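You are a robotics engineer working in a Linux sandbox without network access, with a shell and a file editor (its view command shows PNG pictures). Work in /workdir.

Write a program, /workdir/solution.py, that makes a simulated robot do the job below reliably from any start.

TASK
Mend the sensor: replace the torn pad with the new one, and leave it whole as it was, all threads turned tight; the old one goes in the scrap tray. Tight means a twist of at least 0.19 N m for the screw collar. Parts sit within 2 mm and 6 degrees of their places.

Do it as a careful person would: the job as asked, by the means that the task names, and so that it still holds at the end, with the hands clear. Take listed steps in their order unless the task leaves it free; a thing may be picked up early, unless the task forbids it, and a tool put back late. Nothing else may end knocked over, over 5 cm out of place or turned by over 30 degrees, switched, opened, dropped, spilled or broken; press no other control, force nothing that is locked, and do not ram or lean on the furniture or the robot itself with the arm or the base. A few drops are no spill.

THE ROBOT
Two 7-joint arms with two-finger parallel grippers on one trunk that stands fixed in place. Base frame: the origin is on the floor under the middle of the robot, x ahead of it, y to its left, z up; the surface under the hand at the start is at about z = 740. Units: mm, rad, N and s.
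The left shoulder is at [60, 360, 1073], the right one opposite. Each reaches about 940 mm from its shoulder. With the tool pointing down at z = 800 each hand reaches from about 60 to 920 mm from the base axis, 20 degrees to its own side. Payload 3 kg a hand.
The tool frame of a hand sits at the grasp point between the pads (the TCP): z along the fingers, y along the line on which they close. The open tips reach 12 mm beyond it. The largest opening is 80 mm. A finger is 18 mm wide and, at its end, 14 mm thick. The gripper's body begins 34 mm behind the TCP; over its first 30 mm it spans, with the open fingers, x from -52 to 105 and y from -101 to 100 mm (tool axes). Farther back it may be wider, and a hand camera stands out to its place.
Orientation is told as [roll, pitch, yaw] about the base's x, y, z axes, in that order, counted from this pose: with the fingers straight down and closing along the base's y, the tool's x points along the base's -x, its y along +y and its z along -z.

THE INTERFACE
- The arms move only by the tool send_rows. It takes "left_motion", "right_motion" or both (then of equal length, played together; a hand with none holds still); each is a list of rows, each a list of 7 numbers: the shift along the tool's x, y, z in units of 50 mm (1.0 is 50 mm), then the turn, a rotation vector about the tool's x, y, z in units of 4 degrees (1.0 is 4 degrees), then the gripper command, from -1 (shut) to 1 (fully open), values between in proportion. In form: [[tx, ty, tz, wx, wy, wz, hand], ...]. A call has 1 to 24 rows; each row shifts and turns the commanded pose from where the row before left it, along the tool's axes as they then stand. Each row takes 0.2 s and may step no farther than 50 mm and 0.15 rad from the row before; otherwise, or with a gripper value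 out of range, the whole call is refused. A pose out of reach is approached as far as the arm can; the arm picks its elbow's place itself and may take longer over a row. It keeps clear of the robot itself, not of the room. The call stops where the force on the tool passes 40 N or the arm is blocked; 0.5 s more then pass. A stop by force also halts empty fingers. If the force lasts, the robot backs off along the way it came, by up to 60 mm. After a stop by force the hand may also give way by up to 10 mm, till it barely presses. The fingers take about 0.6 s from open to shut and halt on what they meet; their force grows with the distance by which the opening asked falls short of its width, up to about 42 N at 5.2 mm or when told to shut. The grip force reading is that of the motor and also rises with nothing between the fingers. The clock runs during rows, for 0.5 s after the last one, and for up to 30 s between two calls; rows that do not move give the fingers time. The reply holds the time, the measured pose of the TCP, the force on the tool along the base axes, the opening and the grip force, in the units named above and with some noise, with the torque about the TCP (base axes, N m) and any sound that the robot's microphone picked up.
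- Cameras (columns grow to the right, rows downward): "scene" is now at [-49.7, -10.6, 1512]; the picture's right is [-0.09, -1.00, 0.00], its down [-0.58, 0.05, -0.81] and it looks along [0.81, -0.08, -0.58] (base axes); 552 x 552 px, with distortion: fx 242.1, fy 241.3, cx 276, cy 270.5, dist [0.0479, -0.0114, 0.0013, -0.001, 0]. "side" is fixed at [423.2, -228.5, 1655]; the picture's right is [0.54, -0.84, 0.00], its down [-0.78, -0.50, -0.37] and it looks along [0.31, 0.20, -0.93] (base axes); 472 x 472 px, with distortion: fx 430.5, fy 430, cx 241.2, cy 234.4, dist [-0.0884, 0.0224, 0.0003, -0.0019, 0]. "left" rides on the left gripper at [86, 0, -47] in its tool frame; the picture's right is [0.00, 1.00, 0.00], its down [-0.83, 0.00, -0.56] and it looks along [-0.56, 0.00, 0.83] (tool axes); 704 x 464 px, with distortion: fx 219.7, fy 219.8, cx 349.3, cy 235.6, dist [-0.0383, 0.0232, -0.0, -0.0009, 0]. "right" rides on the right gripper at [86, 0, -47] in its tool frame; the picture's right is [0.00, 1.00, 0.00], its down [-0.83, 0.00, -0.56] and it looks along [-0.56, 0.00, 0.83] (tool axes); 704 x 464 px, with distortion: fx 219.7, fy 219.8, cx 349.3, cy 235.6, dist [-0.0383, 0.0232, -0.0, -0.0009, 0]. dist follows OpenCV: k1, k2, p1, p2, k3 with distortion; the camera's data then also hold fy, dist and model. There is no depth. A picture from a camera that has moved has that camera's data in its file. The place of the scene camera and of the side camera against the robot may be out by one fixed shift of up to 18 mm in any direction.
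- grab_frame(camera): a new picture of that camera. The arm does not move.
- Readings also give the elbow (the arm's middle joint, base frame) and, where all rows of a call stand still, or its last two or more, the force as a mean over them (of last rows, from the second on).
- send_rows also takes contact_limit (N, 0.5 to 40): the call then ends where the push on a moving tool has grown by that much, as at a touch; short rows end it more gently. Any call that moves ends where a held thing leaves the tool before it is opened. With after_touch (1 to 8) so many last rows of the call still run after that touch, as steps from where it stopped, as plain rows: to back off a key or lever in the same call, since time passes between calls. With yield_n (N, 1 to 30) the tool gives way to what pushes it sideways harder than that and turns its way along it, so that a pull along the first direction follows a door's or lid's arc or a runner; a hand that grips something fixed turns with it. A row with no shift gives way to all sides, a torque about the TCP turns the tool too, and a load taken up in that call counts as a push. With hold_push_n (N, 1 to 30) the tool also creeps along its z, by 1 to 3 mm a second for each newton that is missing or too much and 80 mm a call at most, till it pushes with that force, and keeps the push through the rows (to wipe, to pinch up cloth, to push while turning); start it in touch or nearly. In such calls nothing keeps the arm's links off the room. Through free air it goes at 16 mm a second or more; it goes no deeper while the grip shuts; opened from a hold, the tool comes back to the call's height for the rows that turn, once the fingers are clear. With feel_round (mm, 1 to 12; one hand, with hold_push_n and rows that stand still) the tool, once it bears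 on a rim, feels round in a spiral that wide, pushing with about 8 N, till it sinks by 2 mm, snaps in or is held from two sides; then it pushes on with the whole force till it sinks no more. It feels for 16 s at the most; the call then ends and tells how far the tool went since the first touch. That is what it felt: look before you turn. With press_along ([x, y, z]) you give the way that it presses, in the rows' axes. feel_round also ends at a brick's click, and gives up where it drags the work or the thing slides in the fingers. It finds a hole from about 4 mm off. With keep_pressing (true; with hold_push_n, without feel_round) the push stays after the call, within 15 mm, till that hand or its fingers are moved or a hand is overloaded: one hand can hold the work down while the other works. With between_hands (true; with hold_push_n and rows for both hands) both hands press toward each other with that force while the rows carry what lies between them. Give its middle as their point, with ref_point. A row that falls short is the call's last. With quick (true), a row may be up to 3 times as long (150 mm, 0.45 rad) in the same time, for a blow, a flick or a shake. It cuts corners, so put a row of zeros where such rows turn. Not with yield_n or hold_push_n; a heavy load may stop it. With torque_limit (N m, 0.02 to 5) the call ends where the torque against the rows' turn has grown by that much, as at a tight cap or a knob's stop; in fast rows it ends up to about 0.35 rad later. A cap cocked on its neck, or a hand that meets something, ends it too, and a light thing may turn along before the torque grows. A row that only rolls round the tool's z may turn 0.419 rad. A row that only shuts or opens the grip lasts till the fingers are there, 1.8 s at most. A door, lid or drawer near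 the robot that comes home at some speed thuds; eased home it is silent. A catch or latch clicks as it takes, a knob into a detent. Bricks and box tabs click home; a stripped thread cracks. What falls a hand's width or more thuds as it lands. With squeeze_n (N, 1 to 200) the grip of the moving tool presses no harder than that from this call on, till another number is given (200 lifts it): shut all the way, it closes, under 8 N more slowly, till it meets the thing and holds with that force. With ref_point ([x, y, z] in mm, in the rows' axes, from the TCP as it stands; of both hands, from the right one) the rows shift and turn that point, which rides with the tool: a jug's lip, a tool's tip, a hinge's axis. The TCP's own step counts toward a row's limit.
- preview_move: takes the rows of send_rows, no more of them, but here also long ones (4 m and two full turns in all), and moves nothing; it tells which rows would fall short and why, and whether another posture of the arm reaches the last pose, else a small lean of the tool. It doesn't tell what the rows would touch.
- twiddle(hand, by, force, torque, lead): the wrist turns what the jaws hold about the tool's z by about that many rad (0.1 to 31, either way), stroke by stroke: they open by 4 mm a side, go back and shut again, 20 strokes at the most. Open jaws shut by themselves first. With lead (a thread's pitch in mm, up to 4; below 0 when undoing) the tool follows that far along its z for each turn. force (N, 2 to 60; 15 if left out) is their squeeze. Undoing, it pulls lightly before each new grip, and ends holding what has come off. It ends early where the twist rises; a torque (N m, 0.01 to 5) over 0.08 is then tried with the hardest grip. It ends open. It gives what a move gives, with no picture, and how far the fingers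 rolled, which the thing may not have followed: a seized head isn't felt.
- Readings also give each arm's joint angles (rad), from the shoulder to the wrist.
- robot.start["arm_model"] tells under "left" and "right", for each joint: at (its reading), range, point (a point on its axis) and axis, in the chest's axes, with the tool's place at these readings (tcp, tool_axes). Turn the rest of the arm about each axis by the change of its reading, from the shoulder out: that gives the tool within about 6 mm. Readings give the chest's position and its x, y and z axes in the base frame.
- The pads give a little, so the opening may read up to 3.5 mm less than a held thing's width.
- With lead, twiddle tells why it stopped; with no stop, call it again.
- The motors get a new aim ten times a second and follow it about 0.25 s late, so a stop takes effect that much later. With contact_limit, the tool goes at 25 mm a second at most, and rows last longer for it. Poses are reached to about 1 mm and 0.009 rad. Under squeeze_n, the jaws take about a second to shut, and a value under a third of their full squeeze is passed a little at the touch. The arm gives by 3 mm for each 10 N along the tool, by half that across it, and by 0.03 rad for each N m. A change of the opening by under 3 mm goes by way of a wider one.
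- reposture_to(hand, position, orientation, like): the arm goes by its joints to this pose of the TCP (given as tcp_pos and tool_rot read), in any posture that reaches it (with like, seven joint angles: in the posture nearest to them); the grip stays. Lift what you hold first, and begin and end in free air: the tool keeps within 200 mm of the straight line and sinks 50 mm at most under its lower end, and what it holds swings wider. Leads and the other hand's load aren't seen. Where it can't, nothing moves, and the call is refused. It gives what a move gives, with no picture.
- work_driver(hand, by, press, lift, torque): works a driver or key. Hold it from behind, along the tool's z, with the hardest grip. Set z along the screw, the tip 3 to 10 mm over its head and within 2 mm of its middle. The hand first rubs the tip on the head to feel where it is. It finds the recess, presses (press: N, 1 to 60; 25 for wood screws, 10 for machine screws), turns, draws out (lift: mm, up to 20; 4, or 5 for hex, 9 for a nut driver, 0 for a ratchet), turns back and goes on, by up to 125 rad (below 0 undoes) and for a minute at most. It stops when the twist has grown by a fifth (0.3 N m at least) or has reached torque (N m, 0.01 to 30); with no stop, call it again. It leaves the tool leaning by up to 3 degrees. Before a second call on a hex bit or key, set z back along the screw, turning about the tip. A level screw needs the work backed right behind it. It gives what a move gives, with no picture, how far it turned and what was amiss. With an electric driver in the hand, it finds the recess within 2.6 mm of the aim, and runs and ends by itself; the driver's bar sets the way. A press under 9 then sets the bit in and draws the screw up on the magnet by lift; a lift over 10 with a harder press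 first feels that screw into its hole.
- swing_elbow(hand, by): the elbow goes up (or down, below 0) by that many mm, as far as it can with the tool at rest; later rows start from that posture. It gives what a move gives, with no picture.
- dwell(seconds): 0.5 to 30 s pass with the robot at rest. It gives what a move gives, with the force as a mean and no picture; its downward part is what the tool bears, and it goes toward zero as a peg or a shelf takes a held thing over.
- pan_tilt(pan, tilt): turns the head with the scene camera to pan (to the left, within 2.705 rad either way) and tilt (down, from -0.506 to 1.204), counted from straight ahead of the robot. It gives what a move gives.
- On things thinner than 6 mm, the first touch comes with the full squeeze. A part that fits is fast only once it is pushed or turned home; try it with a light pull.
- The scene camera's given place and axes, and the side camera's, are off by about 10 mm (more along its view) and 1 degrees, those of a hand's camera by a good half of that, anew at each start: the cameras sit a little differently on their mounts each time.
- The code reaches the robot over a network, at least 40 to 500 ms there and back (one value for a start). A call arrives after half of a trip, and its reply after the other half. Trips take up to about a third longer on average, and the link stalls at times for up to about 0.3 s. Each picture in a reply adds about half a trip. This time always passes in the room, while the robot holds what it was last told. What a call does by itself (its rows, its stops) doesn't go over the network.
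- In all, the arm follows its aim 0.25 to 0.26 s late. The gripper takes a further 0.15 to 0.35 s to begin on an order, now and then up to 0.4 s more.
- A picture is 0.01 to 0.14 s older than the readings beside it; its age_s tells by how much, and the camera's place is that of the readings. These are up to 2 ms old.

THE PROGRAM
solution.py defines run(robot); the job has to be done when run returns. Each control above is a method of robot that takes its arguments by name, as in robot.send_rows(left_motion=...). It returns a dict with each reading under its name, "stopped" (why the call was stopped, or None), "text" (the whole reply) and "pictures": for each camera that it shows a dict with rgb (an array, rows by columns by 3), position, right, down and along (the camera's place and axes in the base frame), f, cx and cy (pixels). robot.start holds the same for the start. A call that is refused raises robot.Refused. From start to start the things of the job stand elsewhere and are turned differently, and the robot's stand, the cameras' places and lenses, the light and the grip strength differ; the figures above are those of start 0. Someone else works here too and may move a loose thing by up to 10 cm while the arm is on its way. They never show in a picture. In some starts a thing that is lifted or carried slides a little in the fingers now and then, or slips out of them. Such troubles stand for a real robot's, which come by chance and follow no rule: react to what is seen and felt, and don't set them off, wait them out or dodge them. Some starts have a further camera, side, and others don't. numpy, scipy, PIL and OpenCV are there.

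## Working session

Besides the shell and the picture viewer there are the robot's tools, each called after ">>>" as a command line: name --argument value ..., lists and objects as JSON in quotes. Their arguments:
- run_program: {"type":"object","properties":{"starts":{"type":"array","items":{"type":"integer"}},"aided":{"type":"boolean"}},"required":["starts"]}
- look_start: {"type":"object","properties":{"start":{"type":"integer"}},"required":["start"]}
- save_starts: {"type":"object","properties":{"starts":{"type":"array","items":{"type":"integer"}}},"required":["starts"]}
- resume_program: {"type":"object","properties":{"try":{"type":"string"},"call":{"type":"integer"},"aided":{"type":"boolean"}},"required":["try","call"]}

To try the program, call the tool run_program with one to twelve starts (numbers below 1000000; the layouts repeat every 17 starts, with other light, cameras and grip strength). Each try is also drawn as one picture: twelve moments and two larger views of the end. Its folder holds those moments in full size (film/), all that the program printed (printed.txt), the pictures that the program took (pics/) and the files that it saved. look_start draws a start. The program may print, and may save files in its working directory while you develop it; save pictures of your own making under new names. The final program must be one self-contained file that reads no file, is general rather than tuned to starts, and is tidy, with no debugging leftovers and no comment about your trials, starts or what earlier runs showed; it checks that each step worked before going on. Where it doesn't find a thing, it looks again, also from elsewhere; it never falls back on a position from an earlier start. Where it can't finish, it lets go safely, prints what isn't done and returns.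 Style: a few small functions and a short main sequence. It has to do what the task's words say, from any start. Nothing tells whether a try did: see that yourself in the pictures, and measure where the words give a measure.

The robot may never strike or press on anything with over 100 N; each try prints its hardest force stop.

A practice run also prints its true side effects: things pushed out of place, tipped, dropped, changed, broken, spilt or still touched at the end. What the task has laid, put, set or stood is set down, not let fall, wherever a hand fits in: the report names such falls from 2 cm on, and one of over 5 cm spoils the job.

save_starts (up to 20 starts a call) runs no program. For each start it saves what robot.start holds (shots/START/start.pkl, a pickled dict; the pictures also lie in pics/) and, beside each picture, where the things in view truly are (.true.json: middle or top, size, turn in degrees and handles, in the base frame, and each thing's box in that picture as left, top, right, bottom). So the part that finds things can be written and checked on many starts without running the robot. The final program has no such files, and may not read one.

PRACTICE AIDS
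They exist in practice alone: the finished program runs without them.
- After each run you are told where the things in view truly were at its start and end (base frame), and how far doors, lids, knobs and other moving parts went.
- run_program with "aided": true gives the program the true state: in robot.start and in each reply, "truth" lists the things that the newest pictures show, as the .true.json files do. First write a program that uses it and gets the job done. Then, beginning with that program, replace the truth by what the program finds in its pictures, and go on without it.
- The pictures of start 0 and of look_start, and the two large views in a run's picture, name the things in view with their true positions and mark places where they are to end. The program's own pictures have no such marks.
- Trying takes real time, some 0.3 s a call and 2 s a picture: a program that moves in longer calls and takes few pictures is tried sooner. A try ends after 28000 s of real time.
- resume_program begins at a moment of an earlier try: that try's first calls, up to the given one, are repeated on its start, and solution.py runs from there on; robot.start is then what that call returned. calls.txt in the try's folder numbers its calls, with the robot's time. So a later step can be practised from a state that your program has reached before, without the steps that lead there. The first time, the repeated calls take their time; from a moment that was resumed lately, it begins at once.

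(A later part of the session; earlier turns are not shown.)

```bash
cd /workdir && ls -d */ | head -50 && cat lg.sh && cat dev/main.py
```

```text
__pycache__/
dev/
pics/
runs/
shots/
start0/
#!/bin/bash
# lg.sh run from to [grep -v pattern]
awk -v a=$2 -v b=$3 '/^ *[0-9]+ /{n=$1+0} n>=a&&n<=b' runs/$1/log.txt | grep -v "${4:-PIC}" | sed 's/>> stops so far[^|]*|\?/>>/; s/>> *stopped in row \([0-9]*\) ([a-z]* hand): the force on the tool changed.*/STOP\1/; s/>>$//; s/set_aside>//; s/views_around>//; s/look_over>//; s/look_closely>//; s/, /,/g; s/\.0\([],]\)/\1/g; s/^ *\*/   */' | cut -c1-220
"""Mends the touch sensor: collar, ring and torn pad come off, the new pad, ring and collar go on.

All parts are round, so each is found by fitting its profile to the edges in a hand camera's picture.
Lengths are in mm; a part's pose is its foot (the middle of its underside) and its axis."""
from collections import namedtuple

import cv2
import numpy as np
from scipy import ndimage, optimize
from scipy.spatial.transform import Rotation

UP = np.array([0., 0., 1.])
TABLE_GUESS = 740.        # the table's height until it has been felt
TIPS = 12.3               # the fingertips' length beyond the TCP
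TRAVEL = 120.             # the TCP's height over the table that clears all things on it
PITCH = 1.5               # of the collar's thread
TIGHT = 0.3               # N m; well over the 0.19 that is asked for
STROKE = (-70., 90.)      # the yaws, in degrees, between which the hand turns the collar
TRAY_SIZE, TRAY_FLOOR, TRAY_RIM = (110., 140.), 4., 28.
PALM = np.array([[x, y, -34.] for x in (-52, 105) for y in (-101, 101)])    # its corners, in the tool's axes

STILL = np.zeros(3), np.zeros(3)

Pose = namedtuple('Pose', 'foot axis')


class Mishap(Exception):
    """A step went wrong; it may be tried again."""


# Geometry

def unit(v):
    return v / np.maximum(np.linalg.norm(v, axis=-1, keepdims=True), 1e-9)


def apart(a, b):
    """The distance in the table's plane."""
    return np.linalg.norm(np.asarray(a)[..., :2] - np.asarray(b)[..., :2], axis=-1)


def tilt(axis):
    return np.degrees(np.arccos(np.clip(axis[2], -1, 1)))


def turned(rotvec):
    return Rotation.from_rotvec(rotvec).as_matrix()


def upright_to(axis):
    """The least turn that takes the vertical to axis."""
    cross = np.cross(UP, axis)
    sine = np.linalg.norm(cross)
    return turned((cross / sine if sine > 1e-6 else np.array([1., 0, 0])) * np.arctan2(sine, axis[2]))


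def tool_axes(yaw=0., pitch=0., roll=0.):
    return Rotation.from_euler('xyz', [roll, pitch, yaw], degrees=True).as_matrix() * [-1, 1, -1]


def yaw_of(axes):
    return np.degrees(np.arctan2(-axes[0, 1], axes[1, 1]))


def circle(radius, height, count=24):
    a = np.linspace(0, 2 * np.pi, count, endpoint=False)
    return np.stack([radius * np.cos(a), radius * np.sin(a), np.full(count, float(height))], 1)


class Shape:
    """A round part: its profile (radius, height), counter-clockwise, and the corners that always show as edges."""

    def __init__(self, profile, marked):
        self.profile, self.marked = np.array(profile, float), marked
        self.radius, self.height = self.profile.max(0)
        solid = np.zeros((int(self.height * 4) + 4, int(self.radius * 4) + 4), np.uint8)
        cv2.fillPoly(solid, [np.round(self.profile * 4 + 1).astype(np.int32)], 1)
        self.solid = cv2.erode(solid, np.ones((3, 3), np.uint8))

    def flipped(self, pose):
        return Pose(pose.foot + self.height * pose.axis, -pose.axis)

    def lowest(self, pose):
        """The height of the part's lowest point."""
        return pose.foot[2] + (self.profile @ [-np.hypot(*pose.axis[:2]), pose.axis[2]]).min()

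    def resting(self, point, axis):
        """The pose with that axis in which the part rests on the point."""
        pose = Pose(point - self.height / 2 * axis, axis)
        return Pose(pose.foot + (point[2] - self.lowest(pose)) * UP, axis)

    def outline(self, eye, spacing):
        """Points and tangents of the edges that are seen from eye, all in the part's own frame."""
        far, bearing = np.hypot(*eye[:2]), np.arctan2(eye[1], eye[0])
        sides = np.roll(self.profile, -1, 0) - self.profile
        points, tangents = [], []
        for k, (r, z) in enumerate(self.profile):
            a = np.linspace(0, 2 * np.pi, int(2 * np.pi * r / spacing), endpoint=False)
            facing = [dz * (far * np.cos(a - bearing) - r) - dr * (eye[2] - z) for dr, dz in sides[[k - 1, k]]]
            a = a[(facing[0] * facing[1] < 0) | (k in self.marked)]
            points.append(np.stack([r * np.cos(a), r * np.sin(a), np.full_like(a, z)], 1))
            tangents.append(np.stack([-np.sin(a), np.cos(a), 0 * a], 1))
            if sides[k, 1] > 5 and far > r:
                heights = z + np.arange(1, sides[k, 1] - 0.5, spacing * np.linalg.norm(eye) / far)
                for a in bearing + np.arccos(r / far) * np.array([-1, 1]):
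                    points.append([r * np.cos(a), r * np.sin(a), 0] + heights[:, None] * UP)
                    tangents.append(np.tile(UP, (len(heights), 1)))
        points, tangents = np.vstack(points), np.vstack(tangents)
        rays = points[:, None] + unit(eye - points)[:, None] * np.arange(1, 70, 1.5)[:, None]
        rows = np.clip(np.round(rays[..., 2] * 4 + 1), 0, len(self.solid) - 1).astype(int)
        cols = np.clip(np.round(np.hypot(rays[..., 0], rays[..., 1]) * 4 + 1), 3, self.solid.shape[1] - 1).astype(int)
        seen = ~self.solid[rows, cols].any(1)
        return points[seen], tangents[seen]


# face: a circle (radius, height) that shows the part's colour; warmth: the range of log(red / blue) there;
# waist, grip: the heights over the foot where the fingers bear and where the TCP then is;
# seat, entry: the foot's heights over the table in the sensor and at its mouth.
Part = namedtuple('Part', 'name shape face warmth waist grip seat entry', defaults=(0, 0, 0, 0))
BLUE, GREY, ORANGE = (-9, -0.6), (-0.45, 0.35), (0.5, 9)
PAD = Shape([(0, 0), (17.5, 0), (18.9, 1.4), (18.9, 13.4), (18, 14.3), (14.3, 14.3), (14.3, 27.2), (13.5, 29.2),
             (11.5, 30), (0, 30)], [3, 5])
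TORN_PAD = Part('torn pad', PAD, (16, 14), ORANGE, 10, 19, 52, 57)
NEW_PAD = Part('new pad', PAD, (16, 14), GREY, 10, 19, 52, 57)
RING = Part('clamp ring', Shape([(16.6, 0), (22.5, 0), (22.5, 9.2), (15.1, 9.2)], [2, 3]), (19, 9), ORANGE, 5, 13.3, 66, 82)
COLLAR = Part('screw collar', Shape([(25, 0), (27.3, 0), (28.4, 2), (28.4, 30.8), (26.4, 33.4), (18.2, 33.4), (18.2, 28.6),
                                     (25, 28.6)], [5]), (22.5, 33), BLUE, 17, 20, 46, 76)
SENSOR = Part('sensor', Shape([(0, 8.7), (29.7, 8.7), (29.7, 44.5), (28.5, 46), (28.6, 48.4), (28.6, 77), (26.6, 79),
                               (18.2, 79), (18.2, 75), (14.5, 75), (14.5, 79), (13.5, 81), (11.5, 82), (0, 82)],
                              [1, 4, 7]), (22.5, 79), BLUE)


# Pictures

def sample(image, pixels, outside=0.):
    return cv2.remap(image, pixels.astype(np.float32), None, cv2.INTER_LINEAR, borderValue=(outside,) * 4)


class View:
    """A picture, freed of distortion, with its camera's place (mount: its shift and turn from the given place)."""

    def __init__(self, pic, mount):
        self.f, self.c = np.array([pic['f'], pic.get('fy', pic['f'])]), np.array([pic['cx'], pic['cy']])
        matrix = np.array([[self.f[0], 0, self.c[0]], [0, self.f[1], self.c[1]], [0, 0, 1]])
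        rgb = np.asarray(pic['rgb'], np.float32)
        maps = cv2.initUndistortRectifyMap(matrix, np.array(pic.get('dist', np.zeros(5)), float), None, matrix,
                                           rgb.shape[1::-1], cv2.CV_32FC1)
        self.rgb = np.clip(cv2.remap(rgb, *maps, cv2.INTER_CUBIC, borderMode=cv2.BORDER_REPLICATE), 0, 255)
        axes = Rotation.from_matrix(np.array([pic['right'], pic['down'], pic['along']]).T).as_matrix()
        self.given = np.array(pic['position'], float), axes
        self.set_mount(mount)
        soft = cv2.GaussianBlur(self.rgb, (0, 0), 0.7)
        grey = soft.mean(2, keepdims=True)
        tones = np.dstack([grey, 2 * (soft - grey)])
        level = 32 * (cv2.GaussianBlur(grey, (0, 0), 6)[..., None] + 12)
        self.slope = [cv2.Scharr(tones, -1, 1, 0) / level, cv2.Scharr(tones, -1, 0, 1) / level]
        gx, gy = self.slope
        xx, yy, xy = (cv2.GaussianBlur((a * b).sum(2), (0, 0), 0.8) for a, b in ((gx, gx), (gy, gy), (gx, gy)))
        self.grain = np.dstack([xx - yy, 2 * xy]) / (xx + yy + 0.015 ** 2)[..., None]
        ratios = np.log(soft[..., :1] + 4) - np.log(soft[..., 1:] + 4)
        self.redness, self.warmth = np.moveaxis(ratios - np.median(ratios, (0, 1)), 2, 0).copy()

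    def set_mount(self, mount):
        eye, axes = self.given
        self.eye, self.axes = eye + axes @ mount[:3], axes @ turned(mount[3:])

    def project(self, points):
        local = (points - self.eye) @ self.axes
        return local[..., :2] / np.maximum(local[..., 2:], 1) * self.f + self.c

    def on_plane(self, pixel, z):
        ray = np.append((np.asarray(pixel) - self.c) / self.f, 1) @ self.axes.T
        return self.eye + ray * (z - self.eye[2]) / min(ray[2], -1e-3)

    def across(self, pixels, normals):
        """How steeply the tones change along the normals."""
        gx, gy = (sample(slope, pixels) for slope in self.slope)
        return np.linalg.norm(gx * normals[..., :1] + gy * normals[..., 1:], axis=-1)

    def shows_colour(self, part, pose):
        face = self.project(circle(*part.face) @ upright_to(pose.axis).T + pose.foot)
        return part.warmth[0] < np.median(sample(self.warmth, face[None])) < part.warmth[1]


def edges(view, shape, pose, spacing=2.):
    """A part's seen edges: the points in its own frame, their pixels and their normals in the picture."""
    frame = upright_to(pose.axis)
    points, tangents = shape.outline((view.eye - pose.foot) @ frame, spacing)
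    pixels = view.project(points @ frame.T + pose.foot)
    along = unit(view.project((points + 0.1 * tangents) @ frame.T + pose.foot) - pixels)
    return points, pixels, along[:, ::-1] * [1, -1]


def snap_to_edges(view, pixels, normals, reach):
    """The picture's edge next to each pixel, with a weight for how sure it is."""
    steps = np.arange(-reach - 0.5, reach + 0.6, 0.25)
    steep = view.across(pixels[:, None] + normals[:, None] * steps[:, None], normals[:, None])
    steep = ndimage.gaussian_filter1d(steep, 1.5, axis=1, mode='nearest')
    peak = (steep[:, 1:-1] >= steep[:, :-2]) & (steep[:, 1:-1] > steep[:, 2:])
    worth = peak * steep[:, 1:-1] / (steep[:, 1:-1] + 0.03) * np.exp(-0.5 * (steps[1:-1] / reach) ** 2)
    return pixels + normals * steps[worth.argmax(1) + 1, None], worth.max(1)


def agreement(view, shape, pose):
    """From 0 (as by chance) to 1: how well the picture's edges run along the part's."""
    _, pixels, normals = edges(view, shape, pose)
    near = pixels[:, None] + normals[:, None] * np.array([-1, 0, 1.])[:, None]
    across, along = (view.across(near, n[:, None]) ** 2 for n in (normals, normals[:, ::-1] * [1, -1]))
    return float(((across - along).sum(1) / ((across + along).sum(1) + 3 * 0.012 ** 2)).mean())


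def adjust(views, shape, pose_of, start, spread, reaches=(5, 3, 2, 1.5, 1.5)):
    """Fits parameters, each known to within its spread, till the edges of pose_of(parameters) lie on those in the views."""
    start, spread = np.array(start, float), np.array(spread, float)
    x = np.zeros(len(start))
    for reach in reaches:
        pose = pose_of(start + x * spread)
        matches = []
        for view in views:
            points, pixels, normals = edges(view, shape, pose)
            matches.append((view, points, normals, *snap_to_edges(view, pixels, normals, reach)))

        def misses(x):
            foot, axis = pose_of(start + x * spread)
            frame = upright_to(axis)
            return np.concatenate([((view.project(points @ frame.T + foot) - found) * normals).sum(1)
                                   for view, points, normals, found, _ in matches])

        sure = np.concatenate([match[4] for match in matches])
        for _ in range(3):
            miss = misses(x)
            slopes = np.stack([(misses(x + 1e-3 * e) - miss) / 1e-3 for e in np.eye(len(x))], 1)
            weighted = slopes.T * (sure / (1 + (2.5 * miss / reach) ** 2) ** 2)
            x = x - np.linalg.solve(weighted @ slopes + np.eye(len(x)), weighted @ miss + x)
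    return start + x * spread


def fit(views, shape, guesses, rise=2., lean=0.03):
    """The agreement and the pose of the best fit from these guesses; rise and lean: how unsure height and axis are."""
    fits = []
    for guess in guesses:
        def pose_of(p):
            return Pose(p[:3], upright_to(guess.axis) @ unit(np.append(p[3:], 1)))
        pose = pose_of(adjust(views, shape, pose_of, [*guess.foot, 0, 0], [5, 5, rise, lean, lean]))
        fits.append((min(agreement(view, shape, pose) for view in views), pose))
    return max(fits, key=lambda found: found[0])


def candidates(view, part, near, within, count):
    """The poses that suit the picture best, with the axis and height of near and within so many mm of it."""
    rows, cols = view.warmth.shape
    tile, rim = 20, 200
    padded = np.pad(view.grain, ((rim, rim), (rim, rim), (0, 0)))
    windows = np.lib.stride_tricks.sliding_window_view(padded, (tile, tile), (0, 1))
    scores = np.zeros((rows + tile, cols + tile), np.float32)
    for v in range(0, rows, tile):
        for u in range(0, cols, tile):
            foot = view.on_plane((u + tile / 2, v + tile / 2), near.foot[2])
            scale = np.linalg.norm(foot - view.eye) / view.f[0]
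            if apart(foot, near.foot) > within + tile * scale or scale > 2.8:
                continue
            _, pixels, n = edges(view, part.shape, Pose(foot, near.axis), max(2., 2 * scale))
            corner = np.clip(np.round(pixels - tile / 2).astype(int) + rim, 0, [cols + rim, rows + rim])
            wanted = np.stack([n[:, 0] ** 2 - n[:, 1] ** 2, 2 * n[:, 0] * n[:, 1]], 1) / len(n)
            scores[v:v + tile, u:u + tile] = np.tensordot(wanted, windows[corner[:, 1], corner[:, 0]], 2)
    peaks = np.argwhere((scores == ndimage.maximum_filter(scores, 7)) & (scores > 0.1))
    poses = [Pose(view.on_plane(p[::-1], near.foot[2]), near.axis) for p in sorted(peaks, key=lambda p: -scores[tuple(p)])]
    return [pose for pose in poses[:40] if view.shows_colour(part, pose)][:count]


def spot(views, part, guesses, rise=2.):
    """The best fit from these guesses if all the pictures show the part there, else None. Standing on end is likeliest."""
    fits = [fit(views, part.shape, [guess], rise, 0.02 if abs(guess.axis[2]) > 0.99 else 0.15) for guess in guesses]
    fits = [(score + 0.02 * pose.axis[2] + 0.05 * (abs(pose.axis[2]) > 0.998), pose)
            for score, pose in fits if score > 0.6 and views[0].shows_colour(part, pose)]
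    return max(fits, key=lambda found: found[0])[1] if fits else None


def fit_mount(views, part, near):
    """The camera's mount and the part's foot, from several views of the part as it stands at the height of near."""
< truncated lines 291-578 >
        """The first grip pose that the arm reaches with the gripper clear of the table and the sensor."""
        stack = [p for p in (COLLAR, RING, TORN_PAD, NEW_PAD)
                 if p.name in self.poses and apart(self.poses[p.name].foot, self.sensor) < 15]
        rims = np.vstack([circle(30, height) for height in (12, 24, 35, 46)] + [circle(23, 57)]
                         + [circle(p.shape.radius, p.seat + p.shape.height) for p in stack])
        for point, axes in self.grip_poses(part, pose):
            x, y, z = ((rims + self.sensor - point) @ axes).T
            at_palm = (x > -56) & (x < 109) & (np.abs(y) < 105) & (z < -32)
            at_fingers = (np.abs(x) < 12) & (np.abs(y) < part.shape.radius + 28) & (z < TIPS) & (part not in stack)
            over_table = (point + PALM @ axes.T)[:, 2].min() > self.table + 4 + 10 * max(self.attempt - 2, 0)
            if over_table and self.hand.spare_reach(point, axes) > 0 and not (at_palm | at_fingers).any():
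                return point, axes
        raise Mishap(f'the gripper cannot get at the {part.name}')

    def grasp(self, part):
        """Takes hold of a part that was just found, looking again on the way down."""
        hand, pose = self.hand, self.poses[part.name]
        point, axes = self.approach(part, pose)
        hand.jaws(min(80., 2 * part.shape.radius + 22))
        self.travel(point + (34 if tilt(-axes[:, 2]) < 15 else 60) * UP, axes)
        views = []
        for height in (5, 0):
            views.append(hand.look())
            score, seen = fit(views, part.shape, [pose] + [part.shape.flipped(pose)] * self.fallen, rise=0.5 + self.fallen)
            shift = seen.foot - pose.foot + part.shape.height / 2 * (seen.axis - pose.axis)
            if score < 0.55 or np.linalg.norm(shift) > 6:
                raise Mishap(f'the {part.name} is no longer where it was seen')
            sunk = max(0, self.seat(part)[2] - seen.foot[2]) * UP * (apart(seen.foot, self.sensor) < 4)
            point, pose = point + shift + sunk, Pose(seen.foot + sunk, seen.axis)
            if hand.feel(point + height * UP, step=3) and hand.at[2] > point[2] + height + 2.5:
                raise Mishap(f'the fingers met something on the way to the {part.name}')
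        if abs(hand.at[2] - point[2]) > 0.8:
            hand.feel(np.append(hand.at[:2], point[2]))
        self.close_on(part, pose)

    def close_on(self, part, pose):
        self.hand.jaws(0)
        self.held = part
        self.check_grip()
        foot, axis = (pose.foot - self.hand.at) @ self.hand.axes, pose.axis @ self.hand.axes
        self.hold = Pose(foot * [1, 0, 1], axis)

    def check_grip(self):
        if abs(self.hand.width - 2 * self.held.shape.radius) > 3.5:
            raise Mishap(f'the {self.held.name} is not rightly between the fingers')

    def held_pose(self):
        return Pose(self.hand.at + self.hand.axes @ self.hold.foot, self.hand.axes @ self.hold.axis)

    def look_at_hold(self):
        """Measures how the held part now sits in the fingers."""
        hand, shape, (foot, axis) = self.hand, self.held.shape, self.held_pose()
        self.check_grip()
        slid = [Pose(foot + hand.axes @ [x, 0, z], axis) for x in (0, -4, 4) for z in (0, 4, 8)]
        swung = [Pose(hand.at + swing @ (pose.foot - hand.at), swing @ axis)
                 for pose in slid for swing in (turned(hand.axes[:, 1] * angle) for angle in (-0.2, 0.2))]
        views = [hand.look()]
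        straight, askew = fit(views, shape, slid, lean=0.015), fit(views, shape, swung, lean=0.05)
        score, pose = askew if askew[0] > straight[0] + 0.1 else straight
        if score < 0.5:
            raise Mishap(f'the {self.held.name} has shifted in the fingers')
        self.hold = Pose((pose.foot - hand.at) @ hand.axes, pose.axis @ hand.axes)

    def standing_hold(self, point, yaw):
        """The TCP and the tool's axes with which the held part rests on that point, as nearly on end as the palm allows."""
        end = self.hold.axis * -np.sign(self.hold.axis[2])
        turn = -Rotation.from_matrix(upright_to(tool_axes(yaw) @ end)).as_rotvec()
        most = np.radians(45 if end[0] > 0 else 22)
        axes = turned(turn * most / max(np.linalg.norm(turn), most)) @ tool_axes(yaw)
        return self.held.shape.resting(point, axes @ self.hold.axis).foot - axes @ self.hold.foot, axes

    def lift(self):
        hand, clear = self.hand, self.hand.at[2] + self.held.entry - self.held.seat
        while hand.at[2] < clear:
            if not hand.pull(clear + 4 - hand.at[2]):
                raise Mishap(f'the {self.held.name} did not come away')
            self.check_grip()
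        hand.go(self.over(hand.at, TRAVEL), step=20)
        self.check_grip()

    def lower(self, goal, clearance, yaw=0.):
        """Lowers the held part onto goal, by touch from that clearance on; returns how far it stays above."""
        point, axes = self.standing_hold(goal, yaw)
        self.travel(point + (clearance + 9) * UP, axes)
        for height in np.arange(clearance + 3, -16, -7):
            if self.hand.feel(point + height * UP):
                self.check_grip()
                return self.hand.at[2] - point[2]
        raise Mishap(f'the {self.held.name} met nothing to stand on')

    def release(self):
        hand, part = self.hand, self.held
        self.poses[part.name], self.held = self.held_pose(), None
        hand.jaws(min(80., hand.width + 16))
        hand.go(self.over(hand.at, TRAVEL), step=20)

    def set_down(self, place, clearance=8):
        if self.lower(place, clearance) > 10:
            raise Mishap(f'the {self.held.name} met something on its way down')
        self.release()

    def let_go(self):
        """After a mishap: sets down what is still held, opens the fingers and rises."""
        hand = self.hand
        hand.send([STILL] * 2)
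        if self.held is not None:
            if hand.width > 5:
                hand.feel(self.over(hand.at, TIPS - 3), step=3)
            foot = self.held_pose().foot
            foot = self.seat(self.held) if apart(foot, self.sensor) < 20 else self.over(foot, 0)
            self.poses[self.held.name], self.held = Pose(foot, UP), None
        hand.jaws(min(80., max(hand.width + 16, 60.)))
        hand.glide(np.append(hand.at[:2], max(hand.at[2], self.table + TRAVEL)), step=20)

    def turn_over(self):
        """Passes the held part to the other hand, which takes it by its other end."""
        part, giver, taker = self.held, self.hand, self.hands[self.hand is self.hands[0]]
        places = {hand: self.over([480, 0.2 * hand.shoulder[1]], 240) for hand in self.hands}
        try:
            for hand in (giver, taker):
                side = np.sign(hand.shoulder[1])
                hand.travel(places[hand], tool_axes(0, 45 * side, -90 * side), self.table + 240)
            pose = self.held_pose()
            taker.jaws(min(80., 2 * part.shape.radius + 22))
            taker.go(pose.foot + (part.grip + 40) * pose.axis, within=1.5)
            if not taker.feel(pose.foot + part.grip * pose.axis, step=3):
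                taker.jaws(0)
            if abs(taker.width - giver.width) > 3:
                taker.jaws(80)
                raise Mishap(f'the other hand did not get the {part.name}')
            self.hand = taker
            self.close_on(part, pose)
            giver.jaws(80)
        finally:
            for hand in (taker, giver):
                hand.glide(hand.at - 110 * hand.axes[:, 2], step=20)
            self.park(giver if self.hand is taker else taker)
            self.travel(self.hand.at)
        self.check_grip()

    def seated(self, part):
        """Whether two pictures show the part in its place in the sensor."""
        views = []
        for yaw in (70, -20):
            self.travel(self.over(self.sensor, TRAVEL), tool_axes(yaw))
            views.append(self.hand.look())
        score, pose = fit(views, part.shape, [Pose(self.seat(part) + rise * UP, UP) for rise in (0, 4)])
        if score < 0.6 or not views[0].shows_colour(part, pose):
            return False
        self.poses[part.name] = pose
        return apart(pose.foot, self.sensor) < 1.8 and abs(pose.foot[2] - self.seat(part)[2]) < 2.2 and tilt(pose.axis) < 4

    def grip_collar(self, yaw):
        """Takes a new hold of the collar on the sensor, with the hand turned to that yaw."""
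        hand, point = self.hand, self.seat(COLLAR) + (COLLAR.grip + 2) * UP
        self.held = None
        hand.jaws(74)
        if hand.at[2] > point[2] + 10:
            self.travel(point + 30 * UP, tool_axes(yaw))
            if hand.feel(point, step=4):
                raise Mishap('the fingers met something on the way to the collar')
        elif not hand.roll(yaw_of(hand.axes) - yaw, 20):
            raise Mishap('the hand was stopped while turning back')
        if np.linalg.norm(hand.at - point) > 1:
            hand.go(point, tool_axes(yaw), within=1.5)
        self.close_on(COLLAR, Pose(self.seat(COLLAR) + 4.5 * UP, UP))

    def unscrew(self, caught):
        """Undoes the collar stroke by stroke, with a light pull, till it comes away.

        One that is caught at the thread's mouth has to be turned in a little first."""
        hand, stroke = self.hand, STROKE[1] - STROKE[0]
        for count in range(14):
            self.grip_collar(STROKE[0] + 50 * caught)
            if caught:
                hand.roll(50, 10, torque_limit=0.2)
            caught = not hand.roll(-stroke, 20, -PITCH * stroke / 360 - 1.5, torque_limit=0.25 if count else 2)
            if hand.pull(6):
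                return
        raise Mishap('the collar did not come off')

    def tighten(self):
        """Turns the held collar down till it bears, then on in small steps till it is tight."""
        hand, stroke = self.hand, STROKE[1] - STROKE[0]
        for _ in range(14):
            if not hand.roll(stroke, 10, PITCH * stroke / 360, torque_limit=0.15):
                break
            self.grip_collar(STROKE[1])
        self.grip_collar(30)
        twists = [0, 0]
        for _ in range(40):
            hand.roll(1.5, 1.5)
            twists.append(hand.twist)
            if np.mean(twists[-3:]) > TIGHT:
                return
        raise Mishap('the collar did not come tight')

    def take(self, part):
        """Finds a part, with a hand that reaches it, and lifts it."""
        pose = self.find(part)
        if self.hand.spare_reach(pose.foot) < -30:
            self.use(min(self.hands, key=lambda hand: apart(pose.foot, hand.shoulder)))
            pose = self.find(part)
        if not self.hand.calibrated:
            self.poses[part.name] = Pose(self.calibrate(part, self.over(pose.foot, 0)), UP)
        rise = pose.foot[2] - self.seat(part)[2]
        if part is COLLAR and apart(pose.foot, self.sensor) < 4 and rise < 7 and tilt(pose.axis) < 8:
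            self.unscrew(caught=rise > 2.5)
        else:
            self.grasp(part)
        self.lift()

    def pick(self, part):
        """Lifts a part by its top. One that can only be taken askew or upside down is first stood on the table."""
        for _ in range(4):
            hand = self.hand
            self.take(part)
            if self.hold.axis[2] < -0.95:
                return
            place = self.find_free_place(self.hands, 120)
            if self.hold.axis[2] > 0.95:
                self.turn_over()
            self.set_down(place, 30)
            self.use(hand)
            self.fallen = True
        raise Mishap(f'the {part.name} could not be stood up')

    def set_aside(self, part, hands=None):
        place = self.find_free_place(hands or [self.hand])
        self.pick(part)
        self.set_down(place)

    def hand_on(self, part, hand):
        """Sees to it that this hand can take the part from where it is, and makes it the working one."""
        if part.name not in self.poses:
            self.use(hand)
            self.find(part)
        foot = self.poses[part.name].foot
        if hand.spare_reach(foot) < -30 or (not hand.calibrated and apart(foot, self.sensor) < 60):
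            self.set_aside(part, self.hands)
        self.use(hand)

    def in_tray(self, part):
        pose = self.find(part)
        tray = spot_tray(self.look_over(pose.foot + [32, 0, 0], 160), self.sensor)
        return tray is not None and apart(pose.foot, tray) < 50

    def scrap(self, part):
        if self.fallen and self.in_tray(part):
            return
        tray = self.find_tray()
        self.hand_on(part, next((hand for hand in self.hands if hand.spare_reach(tray) > 10), self.hands[1]))
        self.pick(part)
        for _ in range(3):
            seen = spot_tray(self.look_over(tray + [32, 0, 0], 160), self.sensor)
            tray, before = self.find_tray() if seen is None else seen, tray
            if apart(tray, before) < 20:
                break
        self.set_down(tray, 20)
        if not self.in_tray(part):
            raise Mishap(f'the {part.name} is not seen in the tray')

    def put_on(self, part):
        self.hand_on(part, self.hands[0])
        self.pick(part)
        seat, depth = self.seat(part), part.entry - part.seat
        yaw, play = (STROKE[1], 6.5) if part is COLLAR else (0, 2)
        for _ in range(3):
            self.travel(*self.standing_hold(seat + (depth + 16) * UP, yaw))
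            self.look_at_hold()
            if self.lower(seat, depth, yaw) > play:
                self.hand.send([STILL] * 2, hold_push_n=5, feel_round=3)
            if self.held_pose().foot[2] < seat[2] + play:
                break
        if part is COLLAR:
            self.tighten()
        self.release()
        if not self.seated(part):
            raise Mishap(f'the {part.name} does not sit in its place')

    def persist(self, step, *what):
        """Tries a step till it has worked, a few times at most."""
        for self.attempt in range(6):
            self.fallen = self.attempt > 0
            try:
                return step(*what)
            except Mishap as mishap:
                print(f'Trouble: {mishap}.')
                self.let_go()
        raise Mishap('it went wrong too often')


def run(robot):
    bench = Bench(robot)
    steps = [('find the sensor', bench.find_sensor),
             ('take off the collar', bench.set_aside, COLLAR),
             ('take off the ring', bench.set_aside, RING),
             ('put the torn pad in the tray', bench.scrap, TORN_PAD),
             ('fit the new pad', bench.put_on, NEW_PAD),
             ('fit the ring', bench.put_on, RING),
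             ('screw the collar tight', bench.put_on, COLLAR)]
    try:
        while steps:
            bench.persist(*steps[0][1:])
            steps.pop(0)
        bench.park(bench.hand)
    except (Mishap, robot.Refused) as trouble:
        print(f'Gave up: {trouble}.')
        bench.let_go()
    print('Not done: ' + ', '.join(step[0] for step in steps) + '.' if steps else 'The sensor is mended.')
```

```bash
cd /workdir && sed -n 288,582p dev/main.py
```

```text
    def pose_of(p):
        for view in views:
            view.set_mount(p[2:])
        return Pose(np.append(p[:2], near[2]), UP)

    def misses(p):
        foot = pose_of(p).foot
        return np.concatenate([(foot - view.eye) @ view.axes - at for view, at in zip(views, seen)] + [p[2:] / spread[2:]])

    spread = np.array([10, 10, 5, 5, 10, 0.01, 0.01, 0.01])
    start = optimize.least_squares(misses, np.append(near[:2], np.zeros(6)), x_scale=spread).x
    p = adjust(views, part.shape, pose_of, start, spread, (3, 2, 1.5, 1.5))
    pose = pose_of(p)
    if min(agreement(view, part.shape, pose) for view in views) < 0.65:
        raise Mishap(f'the views of the {part.name} do not agree')
    return p[2:], pose.foot


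def table_grid(middle, half, step):
    steps = np.arange(-half, half + 1, step)
    return middle + np.stack([*np.meshgrid(steps, steps, indexing='ij'), np.zeros((len(steps),) * 2)], 2)


def spot_tray(view, near):
    """The middle of the red tray's floor, or None; near lies on the table. Its plan is red at both foot and rim."""
    grid = table_grid(near, 500, 2.)
    red = np.logical_and(*(sample(view.redness, view.project(grid + z * UP)) > 0.55 for z in (2, TRAY_RIM - 2)))
    red = cv2.morphologyEx(red.astype(np.uint8), cv2.MORPH_CLOSE, np.ones((7, 7), np.uint8))
    for contour in cv2.findContours(red, cv2.RETR_EXTERNAL, cv2.CHAIN_APPROX_SIMPLE)[0]:
        (col, row), size, _ = cv2.minAreaRect(contour)
        if np.abs(2 * np.sort(size) - TRAY_SIZE).max() < 22:
            return grid[round(row), round(col)] + TRAY_FLOOR * UP
    return None


def free_room(view, grid):
    """For each point of a grid on the table, how far the nearest edge or unseen place is."""
    steep = np.sqrt(sum((slope ** 2).sum(2) for slope in view.slope))
    cluttered = sample(cv2.dilate(steep, np.ones((2, 2))), view.project(grid), outside=1.) > 0.04
    return ndimage.distance_transform_edt(np.pad(~cluttered, 1))[1:-1, 1:-1] * apart(grid[0, 0], grid[0, 1])


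# The robot

class Hand:
    """One arm with its gripper and camera."""

    def __init__(self, robot, side):
        self.robot, self.side = robot, side
        self.shoulder = np.array([60., 360. if side == 'left' else -360., 1073.])
        self.mount, self.calibrated = np.zeros(6), False
        self.opening, self.stopped = 80., None
        self.note(robot.start)

    def note(self, reply):
        self.at = np.array(reply[f'{self.side}_tcp_pos'], float)
        self.axes = tool_axes(*np.degrees(reply[f'{self.side}_tool_rot'])[::-1])
        self.width, self.twist = reply[f'{self.side}_grip_width'], reply[f'{self.side}_wrist_torque'][2]

    def spare_reach(self, point, axes=tool_axes()):
        """By how much the arm is short of being stretched, with the TCP at point."""
        wrist = point - 207 * axes[:, 2]
        return 714 - np.hypot(apart(wrist, self.shoulder) - 88, wrist[..., 2] - self.shoulder[2])

    def look(self):
        return View(self.robot.grab_frame(camera=self.side)['pictures'][self.side], self.mount)

    def send(self, steps, **limits):
        """Plays steps (a shift in mm and a turn in rad, along the tool's axes); tells whether none was stopped."""
        rows = [[*map(float, np.divide(shift, 50)), *map(float, np.degrees(turn) / 4), self.opening / 40 - 1]
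                for shift, turn in steps]
        for first in range(0, len(rows), 24):
            reply = self.robot.send_rows(**{f'{self.side}_motion': rows[first:first + 24]}, **limits)
            self.note(reply)
            self.stopped = reply['stopped']
            if self.stopped:
                return False
        return True

    def glide(self, point, axes=None, step=40., **limits):
        """Goes straight to a pose; tells whether it was not stopped."""
        shift = point - self.at
        turn = np.zeros(3) if axes is None else Rotation.from_matrix(self.axes.T @ axes).as_rotvec()
        turn = turn * (np.linalg.norm(turn) > 0.012)
        count = int(max(np.linalg.norm(shift) / step, np.linalg.norm(turn) / 0.14)) + 1
        steps = [(shift / count @ self.axes @ turned(turn * k / count), turn / count) for k in range(count)]
        return self.send(steps + [STILL] * 2, **limits)

    def go(self, point, axes=None, within=6., step=40.):
        """Goes to a pose through free air, and corrects what is left over."""
        for _ in range(3):
            if not self.glide(point, axes, step):
                raise Mishap(self.stopped)
            if np.linalg.norm(self.at - point) < within:
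                return
        if np.linalg.norm(self.at - point) > 6:
            raise Mishap(f'the {self.side} arm fell short of its aim')

    def feel(self, point, step=1.5, force=4):
        """Moves gently; tells whether it met something."""
        return not self.glide(point, step=step, contact_limit=force)

    def pull(self, rise):
        """Pulls up lightly; tells whether what is held came along."""
        start = self.at
        self.feel(start + rise * UP, step=2.5, force=8)
        return self.at[2] > start[2] + 2.5

    def jaws(self, opening, squeeze=25):
        self.opening = opening
        self.send([STILL], squeeze_n=squeeze)

    def roll(self, degrees, step, sink=0., **limits):
        """Turns clockwise about the tool's axis while sinking by so many mm; tells whether it was not stopped."""
        count = int(np.ceil(abs(degrees) / step))
        return self.send([(UP * sink / count, UP * np.radians(degrees) / count)] * count, **limits)

    def travel(self, point, axes, lowest, within=6.):
        """Goes to a pose by a way that stays at or over the height lowest till it is over the pose."""
        if self.at[2] < lowest - 6 and apart(self.at, point) > 8:
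            self.go(np.append(self.at[:2], lowest), step=25)
        if point[2] < lowest - 6 and apart(self.at, point) > 8:
            self.go(np.append(point[:2], lowest), axes)
        self.go(point, axes, within)


class Bench:
    """The work on the sensor, with what is known of where things are."""

    def __init__(self, robot):
        self.hands = [Hand(robot, 'right'), Hand(robot, 'left')]
        self.hand = self.hands[0]
        self.table, self.sensor = TABLE_GUESS, None
        self.poses = {}
        self.held, self.hold = None, None    # the part in the working hand, and its pose in the tool's axes
        self.attempt, self.fallen = 0, False    # of the present step; whether its part may have fallen

    def over(self, point, height):
        return np.append(point[:2], self.table + height)

    def seat(self, part):
        return self.over(self.sensor, part.seat)

    def travel(self, point, axes=tool_axes(), within=6.):
        self.hand.travel(point, axes, self.table + TRAVEL, within)

    def park(self, hand):
        hand.travel(self.over(hand.shoulder * [1, 1.15, 0] + [370, 0, 0], 320), tool_axes(), self.table + TRAVEL)

    def use(self, hand):
        """Makes this hand the working one, with the other out of its way."""
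        if hand is not self.hand:
            self.park(self.hand)
            self.hand = hand

    def look_over(self, point, height):
        """A picture from that height in which the point lies well in view, taken from as near as the hand gets."""
        aim = self.over(point, height) - [0.2 * height, 0, 0]
        aim[:2] += unit(aim[:2] - self.hand.shoulder[:2]) * min(self.hand.spare_reach(aim) - 5, 0)
        self.travel(aim)
        return self.hand.look()

    def views_around(self, point, height=260.):
        """Pictures of the table from over the point, then from places round it."""
        for shift in [(0, 0), (50, -130), (-110, -130), (-110, 110), (50, 130), (-60, -280), (-60, 260)]:
            yield self.look_over(point[:2] + shift, height)

    def guesses(self, view, part, last, within):
        """Poses that the part may have in a view: as it last was or standing, and after a fall in any other way."""
        ground = self.over(last.foot, 0)
        places = [(last, 30), (Pose(ground, UP), within)]
        if self.fallen and part is not SENSOR:
            places += [(part.shape.resting(ground, axis), within) for axis in (-UP, *circle(1, 0, 12), *unit(circle(1, 3, 4)))]
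            places += [(Pose(self.seat(part) + rise * UP, UP), 15) for rise in (0, 4, 8, 12, 20)]
            places += [(Pose(self.seat(part) + rise * UP, unit(lean)), 15) for rise in (6, 14, 26) for lean in circle(1, 2.5, 6)]
        others = [pose.foot for name, pose in self.poses.items() if name != part.name and apart(pose.foot, self.sensor) > 15]
        return [guess for near, spread in places for guess in candidates(view, part, near, spread, 5)
                if all(apart(guess.foot, other) > 25 for other in others)]

    def search(self, part, last, views, within):
        """The part's pose from the first view that shows it. A second picture from the side tells it from a printed one."""
        hand = self.hand
        for view in views:
            hand.go(hand.at + [0, np.copysign(0.3 * (hand.at[2] - self.table) + 15, hand.shoulder[1] - hand.at[1]), 0])
            rise = 2 + 2 * self.fallen if hand.calibrated else 8
            pose = spot([view, hand.look()], part, self.guesses(view, part, last, within), rise)
            if pose is not None:
                return pose
        return None

    def calibrate(self, part, foot):
        """Finds how the working hand's camera sits, from views round a standing part; returns the part's foot."""
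        hand, low = self.hand, part.shape.height + 28
        views = [self.look_over(foot + [50, 0, 0], low + 70)]
        near = spot(views, part, candidates(views[0], part, Pose(foot, UP), 30, 5), rise=8)
        if near is None:
            raise Mishap(f'the {part.name} was lost from sight')
        for yaw in (75, 0, -70):
            self.travel(self.over(near.foot, low), tool_axes(yaw))
            views.append(hand.look())
        hand.mount, foot = fit_mount(views, part, self.over(near.foot, 0))
        if part is SENSOR:
            self.feel_table(foot)
            hand.mount, foot = fit_mount(views, part, self.over(foot, 0))
        hand.calibrated = True
        return foot

    def feel_table(self, foot):
        """Finds the table's height by touching the collar's top with the fingertips."""
        hand, top = self.hand, SENSOR.face[1] + TIPS
        hand.jaws(42)
        hand.go(self.over(foot, top + 12), tool_axes())
        if not hand.feel(self.over(foot, top - 14), step=1):
            raise Mishap('the fingers did not meet the collar')
        self.table = hand.at[2] - top
        hand.go(self.over(foot, top + 12))

    def find_sensor(self):
        self.park(self.hands[1])
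        middle = self.over([650., 0.], 0)
        pose = self.search(SENSOR, Pose(middle, UP), self.views_around(middle, 300), 500)
        if pose is None:
            raise Mishap('the sensor was not found')
        foot = pose.foot
        if self.hand.spare_reach(self.over(foot, TRAVEL)) < 10:
            self.hands.reverse()
            self.use(self.hands[0])
        self.sensor = self.calibrate(SENSOR, self.over(foot, 0))
        self.poses = {part.name: Pose(self.seat(part), UP) for part in (COLLAR, RING, TORN_PAD)}

    def find_tray(self):
        for view in self.views_around(self.sensor + [-30, 100, 0]):
            middle = spot_tray(view, self.sensor)
            if middle is not None:
                return middle
        raise Mishap('the scrap tray was not found')

    def find_free_place(self, hands, wanted=75):
        """A clear place on the table, on the near side of the sensor, that these hands reach; wanted: its radius."""
        grid = table_grid(self.sensor - [100, 0, 0], 300, 2.)
        for view in self.views_around(self.sensor - [110, 0, 0]):
            room = free_room(view, grid)
            for pose in self.poses.values():
                room = np.minimum(room, apart(grid, pose.foot) - 30)
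            away = grid - self.sensor
            allowed = ((away[..., 0] < -100) | (np.abs(away[..., 1]) > 150)) & (away[..., 0] < 0) & (room > 55)
            allowed &= np.all([hand.spare_reach(grid) > 40 for hand in hands], 0)
            if allowed.any():
                worth = np.minimum(room, wanted) - 0.15 * apart(grid, self.sensor)
                return grid[allowed][worth[allowed].argmax()]
        raise Mishap('there is no free place on the table')

    def find(self, part):
        """Looks for a part closely where it was last, then all over the table."""
        last = self.poses.get(part.name)
        pose = last and self.search(part, last, [self.look_over(last.foot + [40, 0, 0], TRAVEL)], 110 if self.fallen else 30)
        last = last or Pose(self.sensor - [0, 60, 0], UP)
        pose = pose or self.search(part, last, self.views_around(last.foot, 220), 500)
        if pose is None:
            raise Mishap(f'the {part.name} was not found')
        self.poses[part.name] = pose
        return pose

    def grip_poses(self, part, pose):
        """TCPs and tool axes that put the fingers round a part, the straightest first; each attempt favours another yaw."""
        end = pose.axis if pose.axis[2] > -0.7 else -pose.axis
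        end = UP if tilt(end) < 8 else end
        options = []
        for side in circle(1, 0):
            across = unit(side - (side @ end) * end + 1e-6)
            for pitch in (0, -7, 7, -14, 14, -21, 21, 28, 35, 45, -45, -55, 69, -75):
                axes = np.stack([np.cross(end, across), across, -end], 1) @ turned([0, np.radians(pitch), 0])
                point = pose.foot + part.waist * pose.axis - axes[:, 2] * (part.grip - part.waist if abs(pitch) < 15 else 3)
                tips = point[2] + TIPS * axes[2, 2] - 9 * abs(axes[2, 0])
                point[2] += max(0, part.shape.lowest(pose) + part.grip - TIPS - tips)
                if -85 < yaw_of(axes) < 121 and axes[2, 2] < -0.6:
                    options.append((abs(yaw_of(axes) - (0, 45, -45, 90)[self.attempt % 4]) + 8 * abs(pitch), point, axes))
        return [option[1:] for option in sorted(options, key=lambda option: option[0])]

    def approach(self, part, pose):
        """The first grip pose that the arm reaches with the gripper clear of the table and the sensor."""
        stack = [p for p in (COLLAR, RING, TORN_PAD, NEW_PAD)
                 if p.name in self.poses and apart(self.poses[p.name].foot, self.sensor) < 15]
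        rims = np.vstack([circle(30, height) for height in (12, 24, 35, 46)] + [circle(23, 57)]
                         + [circle(p.shape.radius, p.seat + p.shape.height) for p in stack])
        for point, axes in self.grip_poses(part, pose):
            x, y, z = ((rims + self.sensor - point) @ axes).T
            at_palm = (x > -56) & (x < 109) & (np.abs(y) < 105) & (z < -32)
            at_fingers = (np.abs(x) < 12) & (np.abs(y) < part.shape.radius + 28) & (z < TIPS) & (part not in stack)
            over_table = (point + PALM @ axes.T)[:, 2].min() > self.table + 4 + 10 * max(self.attempt - 2, 0)
            if over_table and self.hand.spare_reach(point, axes) > 0 and not (at_palm | at_fingers).any():
                return point, axes
        raise Mishap(f'the gripper cannot get at the {part.name}')
```

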